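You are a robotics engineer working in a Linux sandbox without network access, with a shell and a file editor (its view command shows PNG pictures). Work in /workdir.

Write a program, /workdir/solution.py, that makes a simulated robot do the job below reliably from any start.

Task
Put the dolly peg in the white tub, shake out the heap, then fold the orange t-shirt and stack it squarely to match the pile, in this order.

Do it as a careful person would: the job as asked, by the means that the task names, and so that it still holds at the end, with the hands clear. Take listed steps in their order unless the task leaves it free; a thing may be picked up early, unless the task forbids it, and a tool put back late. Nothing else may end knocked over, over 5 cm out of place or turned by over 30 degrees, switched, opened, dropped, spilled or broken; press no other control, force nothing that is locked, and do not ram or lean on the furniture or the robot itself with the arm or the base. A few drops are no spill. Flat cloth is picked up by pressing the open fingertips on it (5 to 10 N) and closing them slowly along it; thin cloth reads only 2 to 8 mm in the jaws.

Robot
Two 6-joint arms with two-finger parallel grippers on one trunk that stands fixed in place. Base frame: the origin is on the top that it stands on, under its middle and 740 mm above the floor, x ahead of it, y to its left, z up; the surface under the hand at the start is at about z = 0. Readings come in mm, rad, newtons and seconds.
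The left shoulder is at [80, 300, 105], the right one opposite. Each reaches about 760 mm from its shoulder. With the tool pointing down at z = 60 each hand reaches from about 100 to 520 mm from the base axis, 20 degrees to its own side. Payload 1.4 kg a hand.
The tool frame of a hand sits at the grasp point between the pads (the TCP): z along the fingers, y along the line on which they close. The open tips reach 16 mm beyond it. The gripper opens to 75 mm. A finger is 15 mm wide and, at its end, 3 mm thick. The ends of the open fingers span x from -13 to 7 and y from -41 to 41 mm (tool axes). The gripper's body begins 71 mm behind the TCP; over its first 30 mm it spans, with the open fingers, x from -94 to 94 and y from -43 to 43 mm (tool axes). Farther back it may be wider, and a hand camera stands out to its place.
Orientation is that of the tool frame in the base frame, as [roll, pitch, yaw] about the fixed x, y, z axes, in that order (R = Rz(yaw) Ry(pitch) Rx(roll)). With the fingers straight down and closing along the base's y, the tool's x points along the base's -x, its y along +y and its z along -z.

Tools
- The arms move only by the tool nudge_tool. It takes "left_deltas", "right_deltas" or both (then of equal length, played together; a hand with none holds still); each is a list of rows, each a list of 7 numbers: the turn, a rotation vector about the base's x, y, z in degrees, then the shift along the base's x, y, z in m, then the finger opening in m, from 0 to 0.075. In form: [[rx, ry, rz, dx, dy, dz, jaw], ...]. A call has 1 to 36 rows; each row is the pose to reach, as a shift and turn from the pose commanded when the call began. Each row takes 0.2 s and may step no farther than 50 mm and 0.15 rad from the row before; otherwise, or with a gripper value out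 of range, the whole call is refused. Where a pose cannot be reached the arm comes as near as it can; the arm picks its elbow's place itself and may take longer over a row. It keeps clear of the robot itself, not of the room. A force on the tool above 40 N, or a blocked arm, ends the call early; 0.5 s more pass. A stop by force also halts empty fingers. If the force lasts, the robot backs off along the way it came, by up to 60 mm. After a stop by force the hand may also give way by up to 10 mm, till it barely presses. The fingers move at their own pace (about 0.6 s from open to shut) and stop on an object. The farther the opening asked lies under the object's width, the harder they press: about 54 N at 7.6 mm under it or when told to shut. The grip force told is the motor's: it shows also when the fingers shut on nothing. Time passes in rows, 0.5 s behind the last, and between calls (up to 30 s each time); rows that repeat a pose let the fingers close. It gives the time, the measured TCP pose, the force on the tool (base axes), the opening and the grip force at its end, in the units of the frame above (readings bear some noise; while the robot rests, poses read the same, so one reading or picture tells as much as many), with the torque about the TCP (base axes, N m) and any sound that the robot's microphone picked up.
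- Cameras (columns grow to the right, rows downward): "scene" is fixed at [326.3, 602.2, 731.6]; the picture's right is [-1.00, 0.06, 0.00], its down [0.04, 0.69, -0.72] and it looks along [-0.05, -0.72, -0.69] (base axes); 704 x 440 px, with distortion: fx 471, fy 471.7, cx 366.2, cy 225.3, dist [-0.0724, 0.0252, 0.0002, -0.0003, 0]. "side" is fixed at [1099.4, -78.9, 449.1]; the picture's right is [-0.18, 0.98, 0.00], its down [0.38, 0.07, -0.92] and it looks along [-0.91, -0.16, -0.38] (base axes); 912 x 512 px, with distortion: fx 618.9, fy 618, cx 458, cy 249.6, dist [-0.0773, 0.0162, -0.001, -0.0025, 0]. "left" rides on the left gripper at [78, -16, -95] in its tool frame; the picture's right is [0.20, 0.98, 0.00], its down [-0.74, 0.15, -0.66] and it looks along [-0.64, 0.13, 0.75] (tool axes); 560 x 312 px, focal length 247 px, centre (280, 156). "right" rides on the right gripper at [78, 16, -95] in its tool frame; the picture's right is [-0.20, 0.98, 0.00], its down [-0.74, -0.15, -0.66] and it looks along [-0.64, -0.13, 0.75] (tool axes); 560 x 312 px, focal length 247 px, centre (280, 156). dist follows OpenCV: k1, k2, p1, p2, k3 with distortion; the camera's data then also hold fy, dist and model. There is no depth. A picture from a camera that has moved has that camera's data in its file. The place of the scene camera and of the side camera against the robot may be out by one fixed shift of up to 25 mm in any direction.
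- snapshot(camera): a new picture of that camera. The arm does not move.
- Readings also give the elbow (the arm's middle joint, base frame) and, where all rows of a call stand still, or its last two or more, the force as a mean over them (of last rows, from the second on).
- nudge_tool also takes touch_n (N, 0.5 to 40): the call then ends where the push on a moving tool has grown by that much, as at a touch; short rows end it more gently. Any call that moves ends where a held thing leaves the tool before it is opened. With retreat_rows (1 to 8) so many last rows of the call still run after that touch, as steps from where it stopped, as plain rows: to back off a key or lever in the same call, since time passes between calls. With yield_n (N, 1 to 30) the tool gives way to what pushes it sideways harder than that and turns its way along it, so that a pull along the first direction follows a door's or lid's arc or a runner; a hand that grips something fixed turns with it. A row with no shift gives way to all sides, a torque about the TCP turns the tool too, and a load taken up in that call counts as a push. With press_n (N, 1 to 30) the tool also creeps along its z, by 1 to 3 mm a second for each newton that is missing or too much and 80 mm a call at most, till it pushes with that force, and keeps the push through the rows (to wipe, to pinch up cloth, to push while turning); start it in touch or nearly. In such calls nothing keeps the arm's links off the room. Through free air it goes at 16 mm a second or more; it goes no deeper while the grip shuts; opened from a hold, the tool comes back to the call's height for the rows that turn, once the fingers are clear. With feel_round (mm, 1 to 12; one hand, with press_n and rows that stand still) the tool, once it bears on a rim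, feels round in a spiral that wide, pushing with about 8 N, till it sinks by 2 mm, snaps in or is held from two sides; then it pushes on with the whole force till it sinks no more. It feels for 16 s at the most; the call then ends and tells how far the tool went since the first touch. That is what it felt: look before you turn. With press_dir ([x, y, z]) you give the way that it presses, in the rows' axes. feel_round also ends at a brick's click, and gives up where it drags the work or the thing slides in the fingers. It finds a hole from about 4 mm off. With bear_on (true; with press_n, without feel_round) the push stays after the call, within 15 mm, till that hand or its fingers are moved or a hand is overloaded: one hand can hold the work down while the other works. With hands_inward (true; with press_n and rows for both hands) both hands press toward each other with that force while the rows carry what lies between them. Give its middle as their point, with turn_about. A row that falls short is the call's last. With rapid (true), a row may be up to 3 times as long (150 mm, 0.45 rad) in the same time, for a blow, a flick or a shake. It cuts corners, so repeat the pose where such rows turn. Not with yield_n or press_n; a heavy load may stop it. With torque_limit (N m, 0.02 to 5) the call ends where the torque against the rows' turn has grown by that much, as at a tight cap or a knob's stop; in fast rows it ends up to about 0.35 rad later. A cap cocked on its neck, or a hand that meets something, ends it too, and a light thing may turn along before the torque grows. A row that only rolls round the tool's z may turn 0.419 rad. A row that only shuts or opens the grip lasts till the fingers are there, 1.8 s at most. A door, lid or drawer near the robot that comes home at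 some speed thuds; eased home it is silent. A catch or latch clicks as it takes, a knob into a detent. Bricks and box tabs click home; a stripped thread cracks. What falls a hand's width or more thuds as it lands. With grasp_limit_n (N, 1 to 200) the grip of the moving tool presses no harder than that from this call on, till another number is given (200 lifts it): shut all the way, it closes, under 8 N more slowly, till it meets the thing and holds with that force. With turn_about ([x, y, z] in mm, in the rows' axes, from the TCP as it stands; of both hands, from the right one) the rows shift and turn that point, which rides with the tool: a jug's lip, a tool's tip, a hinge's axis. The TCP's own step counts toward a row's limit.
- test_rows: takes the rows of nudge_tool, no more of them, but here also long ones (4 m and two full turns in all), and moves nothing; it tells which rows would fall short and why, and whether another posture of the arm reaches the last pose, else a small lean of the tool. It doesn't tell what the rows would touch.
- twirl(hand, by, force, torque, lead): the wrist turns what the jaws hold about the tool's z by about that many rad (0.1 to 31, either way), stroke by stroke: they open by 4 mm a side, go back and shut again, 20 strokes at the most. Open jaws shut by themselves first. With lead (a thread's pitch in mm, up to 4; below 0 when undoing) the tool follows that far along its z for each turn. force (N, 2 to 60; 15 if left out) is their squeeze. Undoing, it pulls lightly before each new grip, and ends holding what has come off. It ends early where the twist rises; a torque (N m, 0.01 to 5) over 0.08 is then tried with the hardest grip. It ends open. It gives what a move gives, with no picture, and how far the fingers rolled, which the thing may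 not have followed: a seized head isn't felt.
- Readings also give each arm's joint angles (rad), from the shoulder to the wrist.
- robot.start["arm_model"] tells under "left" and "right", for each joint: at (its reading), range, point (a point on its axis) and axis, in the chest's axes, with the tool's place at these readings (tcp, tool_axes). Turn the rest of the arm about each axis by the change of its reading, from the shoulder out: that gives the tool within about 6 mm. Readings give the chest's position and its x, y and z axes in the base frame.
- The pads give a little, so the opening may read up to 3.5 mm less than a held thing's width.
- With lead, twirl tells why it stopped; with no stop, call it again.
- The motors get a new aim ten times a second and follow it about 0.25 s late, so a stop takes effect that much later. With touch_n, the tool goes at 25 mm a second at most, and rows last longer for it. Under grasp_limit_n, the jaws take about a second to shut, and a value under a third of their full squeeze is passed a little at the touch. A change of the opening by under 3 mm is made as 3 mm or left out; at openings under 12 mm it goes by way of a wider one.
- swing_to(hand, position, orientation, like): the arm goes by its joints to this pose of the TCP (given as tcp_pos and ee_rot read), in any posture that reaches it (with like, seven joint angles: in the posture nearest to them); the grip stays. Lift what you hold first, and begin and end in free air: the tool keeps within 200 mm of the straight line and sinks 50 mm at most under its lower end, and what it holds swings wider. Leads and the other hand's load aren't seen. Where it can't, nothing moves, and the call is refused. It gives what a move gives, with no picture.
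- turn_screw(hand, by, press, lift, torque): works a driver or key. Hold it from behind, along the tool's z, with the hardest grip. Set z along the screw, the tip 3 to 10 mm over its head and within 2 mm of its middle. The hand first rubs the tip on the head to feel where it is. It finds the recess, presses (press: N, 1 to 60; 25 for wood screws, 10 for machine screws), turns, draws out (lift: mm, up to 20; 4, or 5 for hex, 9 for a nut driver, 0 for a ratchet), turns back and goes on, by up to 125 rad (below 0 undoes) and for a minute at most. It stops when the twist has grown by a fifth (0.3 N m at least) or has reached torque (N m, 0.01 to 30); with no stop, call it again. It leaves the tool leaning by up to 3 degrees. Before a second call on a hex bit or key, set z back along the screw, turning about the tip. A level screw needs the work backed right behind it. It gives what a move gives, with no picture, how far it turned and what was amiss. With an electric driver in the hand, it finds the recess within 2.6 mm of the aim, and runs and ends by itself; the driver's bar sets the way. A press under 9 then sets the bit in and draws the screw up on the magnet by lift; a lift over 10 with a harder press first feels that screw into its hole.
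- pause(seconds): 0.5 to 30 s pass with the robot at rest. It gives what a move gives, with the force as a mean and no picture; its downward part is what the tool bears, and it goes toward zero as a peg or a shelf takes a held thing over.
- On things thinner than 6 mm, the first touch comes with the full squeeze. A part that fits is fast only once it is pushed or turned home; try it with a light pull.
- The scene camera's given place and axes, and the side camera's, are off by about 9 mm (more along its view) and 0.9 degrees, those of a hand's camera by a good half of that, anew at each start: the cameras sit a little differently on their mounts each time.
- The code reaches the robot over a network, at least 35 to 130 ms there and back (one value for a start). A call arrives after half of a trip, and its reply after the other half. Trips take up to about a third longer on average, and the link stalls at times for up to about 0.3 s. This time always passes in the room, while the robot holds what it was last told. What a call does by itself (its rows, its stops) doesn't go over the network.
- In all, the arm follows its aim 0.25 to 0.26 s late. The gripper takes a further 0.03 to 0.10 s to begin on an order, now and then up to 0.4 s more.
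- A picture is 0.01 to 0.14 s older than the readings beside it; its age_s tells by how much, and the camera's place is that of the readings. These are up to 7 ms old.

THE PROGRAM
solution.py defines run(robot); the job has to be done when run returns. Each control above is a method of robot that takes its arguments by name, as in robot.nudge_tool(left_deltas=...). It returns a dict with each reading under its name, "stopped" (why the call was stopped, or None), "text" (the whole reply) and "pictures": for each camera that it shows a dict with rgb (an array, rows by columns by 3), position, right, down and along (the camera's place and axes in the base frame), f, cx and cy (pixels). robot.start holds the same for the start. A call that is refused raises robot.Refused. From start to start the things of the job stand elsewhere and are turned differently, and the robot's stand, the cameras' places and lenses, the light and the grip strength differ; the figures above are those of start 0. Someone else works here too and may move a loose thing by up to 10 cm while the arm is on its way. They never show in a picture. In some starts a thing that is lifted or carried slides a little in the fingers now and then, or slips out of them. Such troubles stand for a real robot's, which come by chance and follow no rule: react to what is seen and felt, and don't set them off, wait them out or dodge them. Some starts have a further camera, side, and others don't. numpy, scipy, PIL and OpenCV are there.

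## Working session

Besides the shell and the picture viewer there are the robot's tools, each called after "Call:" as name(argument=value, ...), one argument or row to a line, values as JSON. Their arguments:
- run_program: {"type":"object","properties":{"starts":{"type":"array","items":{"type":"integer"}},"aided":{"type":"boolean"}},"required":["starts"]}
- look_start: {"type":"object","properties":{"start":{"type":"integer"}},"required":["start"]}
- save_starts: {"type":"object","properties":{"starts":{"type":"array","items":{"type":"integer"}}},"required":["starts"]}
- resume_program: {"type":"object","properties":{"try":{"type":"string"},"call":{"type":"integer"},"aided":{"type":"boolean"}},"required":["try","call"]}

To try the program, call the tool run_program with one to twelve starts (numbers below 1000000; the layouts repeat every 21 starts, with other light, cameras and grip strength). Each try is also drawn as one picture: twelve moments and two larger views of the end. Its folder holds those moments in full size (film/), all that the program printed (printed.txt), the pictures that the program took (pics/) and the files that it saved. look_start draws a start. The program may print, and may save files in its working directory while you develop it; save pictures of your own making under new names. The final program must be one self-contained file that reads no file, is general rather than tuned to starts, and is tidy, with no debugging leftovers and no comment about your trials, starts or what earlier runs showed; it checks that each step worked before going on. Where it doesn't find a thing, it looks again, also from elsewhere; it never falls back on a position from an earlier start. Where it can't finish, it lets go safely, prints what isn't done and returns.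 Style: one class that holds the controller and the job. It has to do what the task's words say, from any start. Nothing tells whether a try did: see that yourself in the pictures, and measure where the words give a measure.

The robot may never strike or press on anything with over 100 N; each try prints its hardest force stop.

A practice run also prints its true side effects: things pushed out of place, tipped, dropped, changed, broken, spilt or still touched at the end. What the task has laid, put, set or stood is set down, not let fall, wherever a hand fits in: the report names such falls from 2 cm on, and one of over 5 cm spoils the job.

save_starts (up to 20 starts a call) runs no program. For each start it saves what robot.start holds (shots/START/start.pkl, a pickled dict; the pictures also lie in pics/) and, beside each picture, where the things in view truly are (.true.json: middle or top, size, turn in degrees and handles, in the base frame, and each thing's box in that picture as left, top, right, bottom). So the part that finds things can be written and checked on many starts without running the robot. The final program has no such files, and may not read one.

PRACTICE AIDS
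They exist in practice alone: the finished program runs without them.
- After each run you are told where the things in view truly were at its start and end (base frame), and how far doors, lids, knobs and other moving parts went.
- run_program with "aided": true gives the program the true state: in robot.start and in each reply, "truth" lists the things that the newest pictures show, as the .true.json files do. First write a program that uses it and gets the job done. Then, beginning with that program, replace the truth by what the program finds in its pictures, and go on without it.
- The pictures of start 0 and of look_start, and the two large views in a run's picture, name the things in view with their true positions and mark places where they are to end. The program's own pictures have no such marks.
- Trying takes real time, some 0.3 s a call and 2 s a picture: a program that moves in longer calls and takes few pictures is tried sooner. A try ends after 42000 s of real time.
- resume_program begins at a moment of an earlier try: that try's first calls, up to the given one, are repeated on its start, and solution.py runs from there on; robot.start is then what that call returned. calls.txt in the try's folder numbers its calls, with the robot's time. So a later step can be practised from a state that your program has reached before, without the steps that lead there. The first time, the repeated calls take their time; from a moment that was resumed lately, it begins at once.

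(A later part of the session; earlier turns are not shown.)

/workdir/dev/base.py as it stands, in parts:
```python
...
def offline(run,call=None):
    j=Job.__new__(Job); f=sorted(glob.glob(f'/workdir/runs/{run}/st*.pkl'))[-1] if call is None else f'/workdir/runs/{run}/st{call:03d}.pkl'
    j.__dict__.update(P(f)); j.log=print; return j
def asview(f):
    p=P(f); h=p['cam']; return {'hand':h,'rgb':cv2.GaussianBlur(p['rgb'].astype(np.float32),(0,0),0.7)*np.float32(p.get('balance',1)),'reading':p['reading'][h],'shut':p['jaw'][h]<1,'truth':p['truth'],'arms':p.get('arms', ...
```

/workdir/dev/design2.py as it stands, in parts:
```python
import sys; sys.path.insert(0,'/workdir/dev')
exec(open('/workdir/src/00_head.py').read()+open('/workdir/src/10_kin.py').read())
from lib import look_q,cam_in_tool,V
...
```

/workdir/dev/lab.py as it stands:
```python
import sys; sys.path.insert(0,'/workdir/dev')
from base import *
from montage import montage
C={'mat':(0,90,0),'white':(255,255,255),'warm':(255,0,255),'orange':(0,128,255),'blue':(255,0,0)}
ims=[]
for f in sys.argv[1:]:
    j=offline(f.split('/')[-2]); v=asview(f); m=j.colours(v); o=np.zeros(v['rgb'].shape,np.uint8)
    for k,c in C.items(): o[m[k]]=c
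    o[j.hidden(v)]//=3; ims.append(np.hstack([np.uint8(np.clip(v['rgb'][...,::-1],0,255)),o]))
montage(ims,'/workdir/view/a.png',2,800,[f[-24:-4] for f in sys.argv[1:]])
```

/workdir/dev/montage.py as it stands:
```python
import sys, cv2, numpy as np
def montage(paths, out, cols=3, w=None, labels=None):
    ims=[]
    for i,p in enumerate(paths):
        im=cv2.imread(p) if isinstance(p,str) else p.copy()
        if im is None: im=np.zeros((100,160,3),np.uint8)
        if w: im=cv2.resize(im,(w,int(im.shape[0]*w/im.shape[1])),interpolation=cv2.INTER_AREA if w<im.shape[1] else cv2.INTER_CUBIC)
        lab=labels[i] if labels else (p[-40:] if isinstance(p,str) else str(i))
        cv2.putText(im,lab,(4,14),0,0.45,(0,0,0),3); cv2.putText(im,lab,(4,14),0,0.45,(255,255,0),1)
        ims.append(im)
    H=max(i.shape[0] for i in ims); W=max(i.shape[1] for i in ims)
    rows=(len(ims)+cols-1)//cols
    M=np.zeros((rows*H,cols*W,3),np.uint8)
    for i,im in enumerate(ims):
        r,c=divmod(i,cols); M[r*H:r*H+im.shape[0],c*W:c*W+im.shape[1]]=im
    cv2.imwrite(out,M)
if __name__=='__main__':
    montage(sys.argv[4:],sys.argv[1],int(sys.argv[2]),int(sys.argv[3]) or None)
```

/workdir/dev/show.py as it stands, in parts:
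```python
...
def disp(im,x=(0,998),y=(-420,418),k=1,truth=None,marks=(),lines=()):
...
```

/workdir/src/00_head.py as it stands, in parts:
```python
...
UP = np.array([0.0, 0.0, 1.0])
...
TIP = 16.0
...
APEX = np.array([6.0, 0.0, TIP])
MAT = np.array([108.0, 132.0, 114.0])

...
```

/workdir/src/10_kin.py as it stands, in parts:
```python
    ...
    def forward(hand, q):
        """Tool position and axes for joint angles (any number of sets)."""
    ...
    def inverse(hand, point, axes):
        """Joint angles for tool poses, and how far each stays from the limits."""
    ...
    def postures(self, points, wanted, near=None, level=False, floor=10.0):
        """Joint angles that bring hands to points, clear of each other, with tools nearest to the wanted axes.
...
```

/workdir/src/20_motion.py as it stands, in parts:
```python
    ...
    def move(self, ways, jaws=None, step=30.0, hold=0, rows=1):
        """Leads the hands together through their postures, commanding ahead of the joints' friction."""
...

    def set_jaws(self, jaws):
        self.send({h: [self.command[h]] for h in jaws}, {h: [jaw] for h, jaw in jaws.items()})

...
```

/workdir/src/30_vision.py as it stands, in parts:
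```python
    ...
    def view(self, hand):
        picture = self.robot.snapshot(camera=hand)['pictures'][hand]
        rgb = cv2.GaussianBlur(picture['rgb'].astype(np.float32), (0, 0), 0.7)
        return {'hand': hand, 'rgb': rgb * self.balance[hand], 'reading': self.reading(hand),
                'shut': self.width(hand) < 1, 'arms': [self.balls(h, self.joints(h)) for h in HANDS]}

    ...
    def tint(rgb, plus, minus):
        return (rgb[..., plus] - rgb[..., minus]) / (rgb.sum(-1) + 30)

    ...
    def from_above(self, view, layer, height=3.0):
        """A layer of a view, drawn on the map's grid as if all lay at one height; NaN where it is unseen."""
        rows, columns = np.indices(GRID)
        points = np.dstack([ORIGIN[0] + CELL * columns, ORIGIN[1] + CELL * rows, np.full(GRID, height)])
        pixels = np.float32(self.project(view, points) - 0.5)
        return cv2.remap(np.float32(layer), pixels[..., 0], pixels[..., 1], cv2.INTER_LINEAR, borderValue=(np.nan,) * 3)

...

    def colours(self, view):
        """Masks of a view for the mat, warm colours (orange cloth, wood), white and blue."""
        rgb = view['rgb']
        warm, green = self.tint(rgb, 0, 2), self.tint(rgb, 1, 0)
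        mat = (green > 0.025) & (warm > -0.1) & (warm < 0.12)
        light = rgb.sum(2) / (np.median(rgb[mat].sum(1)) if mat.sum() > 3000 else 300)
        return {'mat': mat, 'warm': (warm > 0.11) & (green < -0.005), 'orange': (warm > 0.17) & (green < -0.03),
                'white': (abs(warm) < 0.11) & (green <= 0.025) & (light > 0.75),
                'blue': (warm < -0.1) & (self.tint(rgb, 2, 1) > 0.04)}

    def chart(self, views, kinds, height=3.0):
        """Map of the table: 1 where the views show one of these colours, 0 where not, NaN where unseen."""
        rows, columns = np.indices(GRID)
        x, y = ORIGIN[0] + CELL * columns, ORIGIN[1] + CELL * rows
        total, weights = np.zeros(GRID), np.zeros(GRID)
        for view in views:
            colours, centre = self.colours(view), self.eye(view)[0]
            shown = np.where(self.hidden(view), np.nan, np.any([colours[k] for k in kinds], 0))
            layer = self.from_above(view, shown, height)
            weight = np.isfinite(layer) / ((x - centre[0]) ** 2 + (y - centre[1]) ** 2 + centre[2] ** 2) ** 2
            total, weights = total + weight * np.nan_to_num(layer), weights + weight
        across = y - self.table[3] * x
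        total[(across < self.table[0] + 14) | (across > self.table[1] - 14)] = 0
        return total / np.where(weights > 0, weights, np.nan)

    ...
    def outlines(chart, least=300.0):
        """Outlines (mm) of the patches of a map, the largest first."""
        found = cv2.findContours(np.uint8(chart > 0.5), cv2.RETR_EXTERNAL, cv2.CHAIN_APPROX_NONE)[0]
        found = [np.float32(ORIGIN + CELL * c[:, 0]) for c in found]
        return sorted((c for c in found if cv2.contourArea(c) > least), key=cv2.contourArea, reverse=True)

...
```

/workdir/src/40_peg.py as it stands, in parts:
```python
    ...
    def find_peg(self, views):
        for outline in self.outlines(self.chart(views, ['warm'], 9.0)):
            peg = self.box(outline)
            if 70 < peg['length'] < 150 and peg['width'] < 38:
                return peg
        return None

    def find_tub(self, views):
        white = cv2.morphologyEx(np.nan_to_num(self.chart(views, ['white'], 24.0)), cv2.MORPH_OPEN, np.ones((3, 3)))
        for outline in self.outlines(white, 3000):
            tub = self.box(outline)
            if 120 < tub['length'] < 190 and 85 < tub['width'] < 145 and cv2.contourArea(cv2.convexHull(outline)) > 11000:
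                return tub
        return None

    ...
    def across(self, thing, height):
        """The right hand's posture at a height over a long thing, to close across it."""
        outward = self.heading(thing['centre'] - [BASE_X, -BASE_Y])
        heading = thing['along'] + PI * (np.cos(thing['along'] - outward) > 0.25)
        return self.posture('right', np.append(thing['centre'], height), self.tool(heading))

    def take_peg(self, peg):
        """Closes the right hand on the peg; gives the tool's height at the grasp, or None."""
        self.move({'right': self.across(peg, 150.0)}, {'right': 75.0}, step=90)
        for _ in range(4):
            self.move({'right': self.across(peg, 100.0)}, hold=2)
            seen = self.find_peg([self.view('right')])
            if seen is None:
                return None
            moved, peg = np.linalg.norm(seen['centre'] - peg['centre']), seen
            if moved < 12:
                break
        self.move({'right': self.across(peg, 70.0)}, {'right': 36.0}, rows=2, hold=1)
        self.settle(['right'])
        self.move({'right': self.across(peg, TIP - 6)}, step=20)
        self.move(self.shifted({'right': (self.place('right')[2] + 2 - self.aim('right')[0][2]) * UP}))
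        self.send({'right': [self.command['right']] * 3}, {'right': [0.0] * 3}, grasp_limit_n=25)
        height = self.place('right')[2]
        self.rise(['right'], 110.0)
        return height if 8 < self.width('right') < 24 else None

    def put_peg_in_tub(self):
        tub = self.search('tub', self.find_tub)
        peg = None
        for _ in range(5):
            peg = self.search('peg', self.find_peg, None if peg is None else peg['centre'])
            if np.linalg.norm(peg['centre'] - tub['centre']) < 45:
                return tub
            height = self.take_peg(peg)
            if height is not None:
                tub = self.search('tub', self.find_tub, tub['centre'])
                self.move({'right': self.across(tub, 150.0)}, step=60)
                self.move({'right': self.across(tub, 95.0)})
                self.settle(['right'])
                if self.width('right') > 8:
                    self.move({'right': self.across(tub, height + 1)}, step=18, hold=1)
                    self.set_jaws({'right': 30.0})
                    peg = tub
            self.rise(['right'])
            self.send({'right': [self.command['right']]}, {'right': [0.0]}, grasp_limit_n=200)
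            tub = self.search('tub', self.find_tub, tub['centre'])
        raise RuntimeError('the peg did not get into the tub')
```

View /workdir/view/a.png

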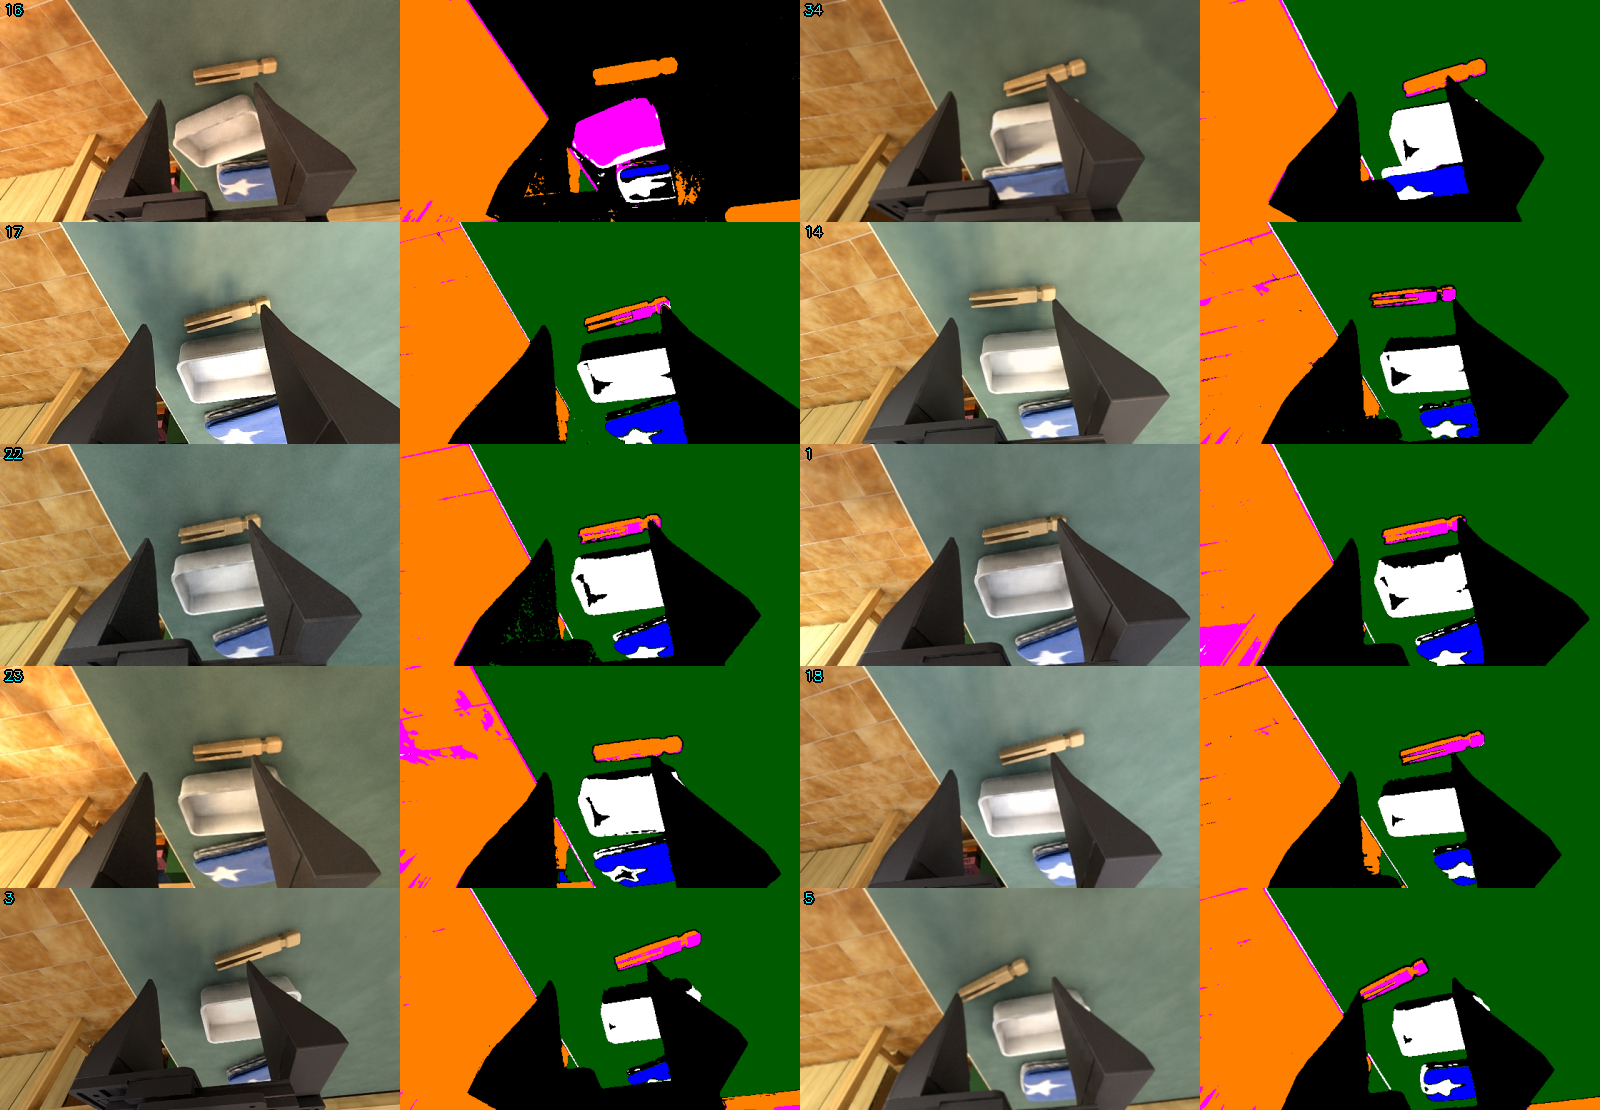

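```bash
cd /workdir; rm view/a.png; python3 dev/lab.py runs/013_start17/p0{28,37,60}_right.pkl runs/013_start17/p09[34]*.pkl runs/013_start16/p0{41,63,67}*.pkl
```

```text
(no output)
```

View /workdir/view/a.png

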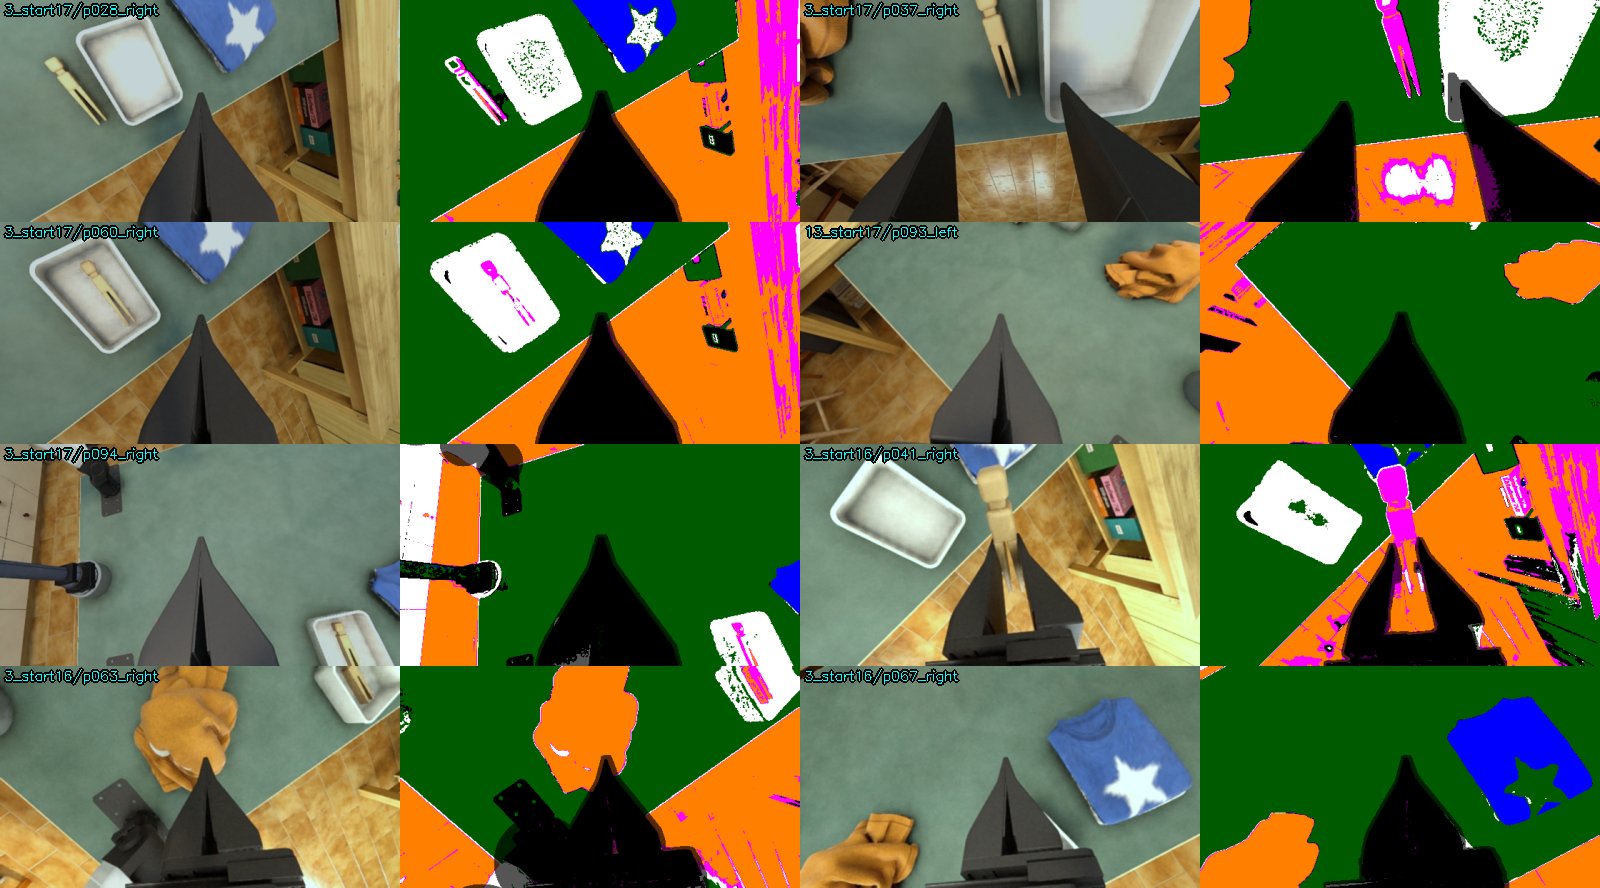

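```bash
cd /workdir; python3 - <<'EOF'
s=open('src/30_vision.py').read()
a=s.index("    def colours"); b=s.index("    def chart")
s=s[:a]+'''    def colours(self, view):
        """Masks of a view for the mat, pale wood, the orange cloth, white and blue."""
        rgb = np.minimum(view['rgb'], 255 * self.balance[view['hand']].min())
        warm, green = self.tint(rgb, 0, 2), self.tint(rgb, 1, 0)
        mat = (green > 0.022) & (abs(warm) < 0.1)
        light = rgb.sum(2) / (np.median(rgb[mat].sum(1)) if mat.sum() > 3000 else 300)
        mat &= light < 1.45
        return {'mat': mat, 'wood': ~mat & (warm > 0.075) & (light > 0.8), 'orange': (warm > 0.15) & (green < -0.01),
                'white': ~mat & (abs(warm) <= 0.075) & (light > 0.75),
                'blue': (warm < -0.1) & (self.tint(rgb, 2, 1) > 0.04)}

'''+s[b:]
open('src/30_vision.py','w').write(s)
s=open('src/00_head.py').read(); s=s.replace("[108.0, 132.0, 114.0]","[112.0, 131.0, 113.0]"); open('src/00_head.py','w').write(s)
s=open('src/40_peg.py').read()
s=s.replace("['warm']","['wood']").replace("""        self.move({'right': self.across(peg, TIP - 6)}, step=20)
""","""        self.touch_down({'right': self.across(peg, TIP + 14)}, 22.0)
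""").replace("""                    self.move({'right': self.across(tub, height + 1)}, step=18, hold=1)
""","""                    self.touch_down({'right': self.across(tub, height + 18)}, 18.0)
""").replace("self.chart(views, ['white'], 24.0)","self.chart(views, ['white', 'wood'], 24.0)")
s=s.replace("white = cv2.morphologyEx(np.nan_to_num(self.chart(views, ['white', 'wood'], 24.0))","white = cv2.morphologyEx(np.nan_to_num(self.chart(views, ['white'], 24.0))")
open('src/40_peg.py','w').write(s)
s=open('src/20_motion.py').read()
s=s.replace('''    def set_jaws''','''    def touch_down(self, postures, depth):
        """Goes to postures and from there gently down by a depth."""
        ways = {}
        for hand, q in postures.items():
            point, axes = self.forward(hand, q)
            ways[hand] = [q, *self.inverse(hand, point - np.outer([0.4, 0.7, 1], depth * UP), axes)[0]]
        self.move(ways, step=22, hold=1)

    def set_jaws''')
open('src/20_motion.py','w').write(s)
s=open('dev/lab.py').read().replace("'warm'","'wood'"); open('dev/lab.py','w').write(s)
EOF
python3 - <<'EOF'
import sys; sys.path.insert(0,'/workdir/dev')
from show import *
ims=[]
for k in (3,5,16,17):
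    r=f'013_start{k}'; j=offline(r); F=sorted(glob.glob(f'/workdir/runs/{r}/p*.pkl')); vs=[asview(f) for f in F]
    for v in vs: v['rgb']*=np.float32([112/108,131/132,113/114])
    print([ (j.find_peg([v]) is not None) for v in vs[14:]])
    v=vs[-5]; o=j.outlines(j.chart([v,vs[-2]],['orange'],5))[0]; d=np.linalg.norm(o[:,None]-o,axis=2); a,b=np.unravel_index(d.argmax(),d.shape)
    ims.append(disp(j.from_above(v,v['rgb'],5),(90,400),(-350,-60),2.6,v['truth'],[o[a],o[b]],[o]))
montage(ims,'/workdir/view/a.png',4)
EOF
```

```text
[True, True, True, True, True, False, False, True, True, True, True, False, True, False, False, True, False, True]
[True, True, True, True, True, False, True, True, True, True, True, False, True, True, False, True, False, True]
[True, True, True, True, True, False, False, True, True, True, True, True, True, True, True, False, True, True]
[False, True, True, True, True, False, True, False, False, True, True, True, True, True, True, False, False, True, True, False, False, True, False, True, True, True, False, False, True, True]
```

View /workdir/view/a.png

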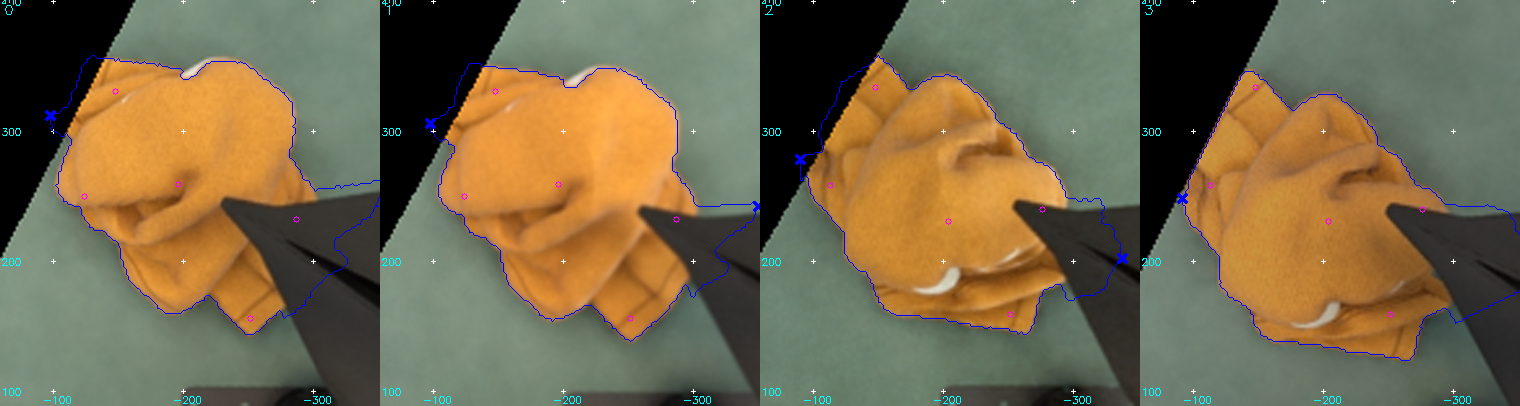

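```bash
cd /workdir; ls; ls src dev runs; wc -l src/*.py dev/*.py; cat src/00_head.py src/10_kin.py
```

```text
dev
pics
runs
shots
solution.py
src
start0
view
dev:
__pycache__
base.py
cal.pkl
cal.py
cal2.py
cal3.py
col.py
coll.py
design.py
design2.py
dyn.py
kin.py
lab.py
last.sh
lib.py
mock.py
montage.py
orth.py
ov.py
show.py
trk.py

runs:
003_start0
004_start0
005_start0
005_start1
005_start2
005_start4
006_start0
006_start1
006_start2
006_start4
007_start2
008_start2
009_start2
010_start19
010_start2
010_start7
010_start8
011_start1
011_start19
011_start2
011_start7
012_start2
012_start3
013_start1
013_start16
013_start17
013_start3
013_start5

src:
00_head.py
10_kin.py
20_motion.py
30_vision.py
40_peg.py
   62 src/00_head.py
  110 src/10_kin.py
  117 src/20_motion.py
  212 src/30_vision.py
   79 src/40_peg.py
   57 dev/base.py
   44 dev/cal.py
   40 dev/cal2.py
   33 dev/cal3.py
   17 dev/col.py
   38 dev/coll.py
   42 dev/design.py
   42 dev/design2.py
   22 dev/dyn.py
   29 dev/kin.py
   10 dev/lab.py
  226 dev/lib.py
   43 dev/mock.py
   18 dev/montage.py
   17 dev/orth.py
   16 dev/ov.py
   28 dev/show.py
   15 dev/trk.py
 1317 total
"""Peg into the tub, then shake out, fold and stack the t-shirt. Units are mm and rad."""
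import cv2
import numpy as np
from scipy.ndimage import map_coordinates
from scipy.optimize import least_squares
from scipy.spatial.transform import Rotation

PI = np.pi
UP = np.array([0.0, 0.0, 1.0])
HANDS = ('left', 'right')
SIDE = {'left': 1, 'right': -1}

# Arm geometry.
BASE_X, BASE_Y, SHOULDER_R, SHOULDER_Z = 60.0, 300.0, 20.0, 105.0
UPPER_ARM, FOREARM, BEND, WRIST, HAND, HAND_OFFSET = 264.0, 252.3, 0.2402, 74.4, 165.9, 44.0
LOW = np.array([-2.583, -1.535, 0.035, -1.535, 0.035, -2.059])
HIGH = np.array([3.019, 2.059, 3.054, 1.535, 3.106, 2.059])
FRICTION = np.radians([0.35, 0.85, 1.0, 1.5, 0.95, 0.8])
STIFFNESS = np.array([80, 80, 80, 10, 10, 10]) * 1000.0
TIP = 16.0
BODY = np.array([[94, y, z] for y in (-30, 30) for z in (-107, -83)]
                + [[x, y, -71] for x in (-94, 20) for y in (-43, 43)]
                + [[-94, y, -240] for y in (-35, 35)], float)
# Balls (x, y, z, radius) that fill the gripper, the wrist, the forearm and the upper arm, each in its own axes.
BALLS = [np.array(part, float) for part in (
    [[-4, 0, -7, 18], [-30, 0, -48, 24], [-44, 32, -84, 18], [-44, -36, -84, 18], [-88, 0, -82, 24],
     [-44, 0, -132, 28], [117, -24, -110, 19], [60, -14, -126, 10], [15, -10, -145, 10]],
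    [[0, 0, 0, 30], [-45, 0, 0, 28], [-87, 0, -5, 32], [0, 0, -72, 40]],
    [[0, 0, -67, 34], [0, 0, -130, 37], [0, 0, -185, 38], [10, 0, -250, 58]],
    [[0, 0, 170, 45], [0, 0, 90, 45], [0, 0, 0, 55]])]
RADII = np.concatenate(BALLS)[:, 3]

# Hand cameras.
FOCAL, CENTRE = 247.0, np.array([280.0, 156.0])
APEX = np.array([6.0, 0.0, TIP])
MAT = np.array([112.0, 131.0, 113.0])

# Postures from which a hand's camera overlooks the table; both arms share those for calibration.
SURVEY = {'left': [-0.39, -0.36, 1.64, 1.32, 0.69, 1.92], 'right': [0.08, -0.07, 1.52, 1.4, 0.57, 1.9]}
CALIBRATION = [[0.29, 0.10, 1.45, 1.40, 1.71, -0.67], [0.89, -0.49, 2.14, 1.16, 2.60, -1.70],
               [0.55, 0.55, 0.90, 1.24, 2.34, -1.84], [0.27, -0.15, 1.72, 1.32, 1.22, 0.49],
               [-0.17, -0.26, 1.86, 1.39, 1.25, 1.66], [-0.41, -0.31, 2.01, 1.28, 0.51, 1.82]]

# The table top: roughly its right, left and near edges, and the grid of its map.
TABLE = np.array([-415.0, 398.0, -55.0])
CELL, ORIGIN, GRID = 2.0, np.array([0.0, -420.0]), (420, 500)


class Job:
    """The controller of the two arms and the job that they do."""

    def __init__(self, robot):
        self.robot, self.state = robot, robot.start
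        self.error = {h: np.zeros(12) for h in HANDS}
        self.table = np.append(TABLE, 0.0)
        self.command = {h: self.reading(h) for h in HANDS}
        self.goal = {h: self.reading(h) for h in HANDS}
        self.lead = {h: np.zeros(6) for h in HANDS}
        self.jaw = {h: 75.0 for h in HANDS}
        self.adrift = set()
        self.fingers, self.balance = {}, {h: np.ones(3) for h in HANDS}
        self.done = []

    # ---- Kinematics ----

    @staticmethod
    def forward(hand, q):
        """Tool position and axes for joint angles (any number of sets)."""
        s, q = SIDE[hand], np.asarray(q, float)
        yaw, fore, lean = -s * q[..., 0], q[..., 1] + q[..., 2] - BEND, q[..., 1:4].sum(-1)
        r = SHOULDER_R + UPPER_ARM * np.sin(q[..., 1]) + FOREARM * np.sin(fore) + WRIST * np.sin(lean)
        z = SHOULDER_Z + UPPER_ARM * np.cos(q[..., 1]) + FOREARM * np.cos(fore) + WRIST * np.cos(lean)
        axes = Job.euler('ZYX', yaw, lean, s * (PI / 2 - q[..., 4])) @ Job.euler('ZYX', -s * q[..., 5], 0, 0)
        wrist = np.stack([BASE_X + r * np.cos(yaw), s * BASE_Y + r * np.sin(yaw), z], -1)
        return wrist + axes @ [HAND_OFFSET, 0, HAND], axes

    @staticmethod
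    def inverse(hand, point, axes):
        """Joint angles for tool poses, and how far each stays from the limits."""
        s = SIDE[hand]
        w = point - axes @ [HAND_OFFSET, 0, HAND] - [BASE_X, s * BASE_Y, SHOULDER_Z]
        yaw = np.arctan2(w[..., 1], w[..., 0])
        cos, sin = np.cos(yaw)[..., None], np.sin(yaw)[..., None]
        ahead = cos * axes[..., 0, :] + sin * axes[..., 1, :]
        across = cos * axes[..., 1, :] - sin * axes[..., 0, :]
        lean = (np.arctan2(ahead[..., 2], axes[..., 2, 2]) + PI / 4) % (2 * PI) - PI / 4
        r = np.hypot(w[..., 0], w[..., 1]) - SHOULDER_R - WRIST * np.sin(lean)
        z = w[..., 2] - WRIST * np.cos(lean)
        stretch = (r * r + z * z - UPPER_ARM ** 2 - FOREARM ** 2) / (2 * UPPER_ARM * FOREARM)
        elbow = np.arccos(np.clip(stretch, -1, 1))
        shoulder = np.arctan2(r, z) - np.arctan2(FOREARM * np.sin(elbow), UPPER_ARM + FOREARM * np.cos(elbow))
        q = np.stack([-s * yaw, shoulder, elbow + BEND, lean - shoulder - elbow - BEND,
                      PI / 2 + s * np.arcsin(np.clip(across[..., 2], -1, 1)),
                      -s * np.arctan2(across[..., 0], across[..., 1])], -1)
        bent = np.where(stretch > 1, 10 * (1 - stretch), elbow) - 0.2
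        return q, np.minimum(np.minimum(q - LOW, HIGH - q).min(-1), bent)

    @staticmethod
    def euler(order, *angles):
        angles = np.stack(np.broadcast_arrays(*angles), -1)
        return Rotation.from_euler(order, angles.reshape(-1, 3)).as_matrix().reshape(angles.shape + (3,))

    @staticmethod
    def tool(heading, pitch=0.0, roll=0.0):
        """Fingers down with the camera toward heading; pitch points them away from the camera."""
        return Job.euler('ZYX', heading + PI, PI - pitch, roll)

    @staticmethod
    def unit(angle):
        return np.array([np.cos(angle), np.sin(angle)])

    @staticmethod
    def heading(vector):
        return np.arctan2(vector[1], vector[0])

    def balls(self, hand, q):
        """Centres of the balls that fill an arm."""
        s, q = SIDE[hand], np.asarray(q, float)
        point, axes = self.forward(hand, q)
        links = [self.euler('ZYX', -s * q[..., 0], lean, 0)
                 for lean in (q[..., 1:4].sum(-1), q[..., 1] + q[..., 2] - BEND, q[..., 1])]
        wrist = point - axes @ [HAND_OFFSET, 0, HAND]
        fourth = wrist - WRIST * links[0][..., 2]
        shoulder = fourth - FOREARM * links[1][..., 2] - UPPER_ARM * links[2][..., 2]
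        return np.concatenate([origin[..., None, :] + (part[:, :3] * [1, s, 1]) @ np.swapaxes(frame, -1, -2)
                               for part, origin, frame in zip(BALLS, (point, wrist, fourth, shoulder), (axes, *links))], -2)

    @staticmethod
    def gap(first, second, first_radii=RADII, second_radii=RADII):
        apart = np.linalg.norm(first[..., :, None, :] - second[..., None, :, :], axis=-1)
        return (apart - first_radii[:, None] - second_radii).min((-1, -2))

    def postures(self, points, wanted, near=None, level=False, floor=10.0):
        """Joint angles that bring hands to points, clear of each other, with tools nearest to the wanted axes.

        With near, they keep close to those angles; with level, the two fingertips of a hand are equally high.
        """
        rng = np.random.default_rng(0)

        def rate(hand, axes):
            q, margin = self.inverse(hand, np.asarray(points[hand], float), axes)
            cost = ((axes - wanted[hand]) ** 2).sum((1, 2)) + 100 * np.maximum(0.12 - margin, 0)
            cost += 0.3 * np.maximum(floor - (points[hand][2] + axes[:, 2] @ BODY.T).min(1), 0)
            cost += 150 * level * axes[:, 2, 1] ** 2
            return q, cost if near is None else cost + 0.2 * ((q - near[hand]) ** 2).sum(1)

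        def crowding(q):
            balls = {h: self.balls(h, q[h]) for h in q}
            short = sum(np.maximum(-self.gap(b[:, :13], b[:, -3:], RADII[:13], RADII[-3:]), 0) for b in balls.values())
            return 0.06 * (short + (np.maximum(22 - self.gap(*balls.values()), 0) if len(q) == 2 else 0))

        best = {}
        for hand in points:
            tries = np.concatenate([wanted[hand][None], Rotation.random(3000, random_state=1).as_matrix()])
            best[hand] = tries[np.argsort(rate(hand, tries)[1])[:4]]
        for spread in (0.35, 0.25, 0.15, 0.1, 0.05, 0.03, 0.015):
            tries, q, cost = {}, {}, 0
            for hand in points:
                turns = rng.normal(0, spread, (4, 150, 3)) * (rng.random((4, 150, 1)) < 0.75)
                turns[:, 0] = 0
                tries[hand] = Rotation.from_rotvec(turns.reshape(-1, 3)).as_matrix() @ np.repeat(best[hand], 150, 0)
                q[hand], own = rate(hand, tries[hand])
                cost = cost + own
            order = np.argsort(cost + crowding(q))
            best = {h: tries[h][order[:4]] for h in points}
        for hand in points:
            if self.inverse(hand, points[hand], best[hand][0])[1] < 0:
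                raise RuntimeError(f'the {hand} hand does not reach {np.round(points[hand])}')
        return {h: q[h][order[0]] for h in points}

    def posture(self, hand, point, wanted, **options):
        return self.postures({hand: np.asarray(point, float)}, {hand: wanted}, **options)[hand]
```

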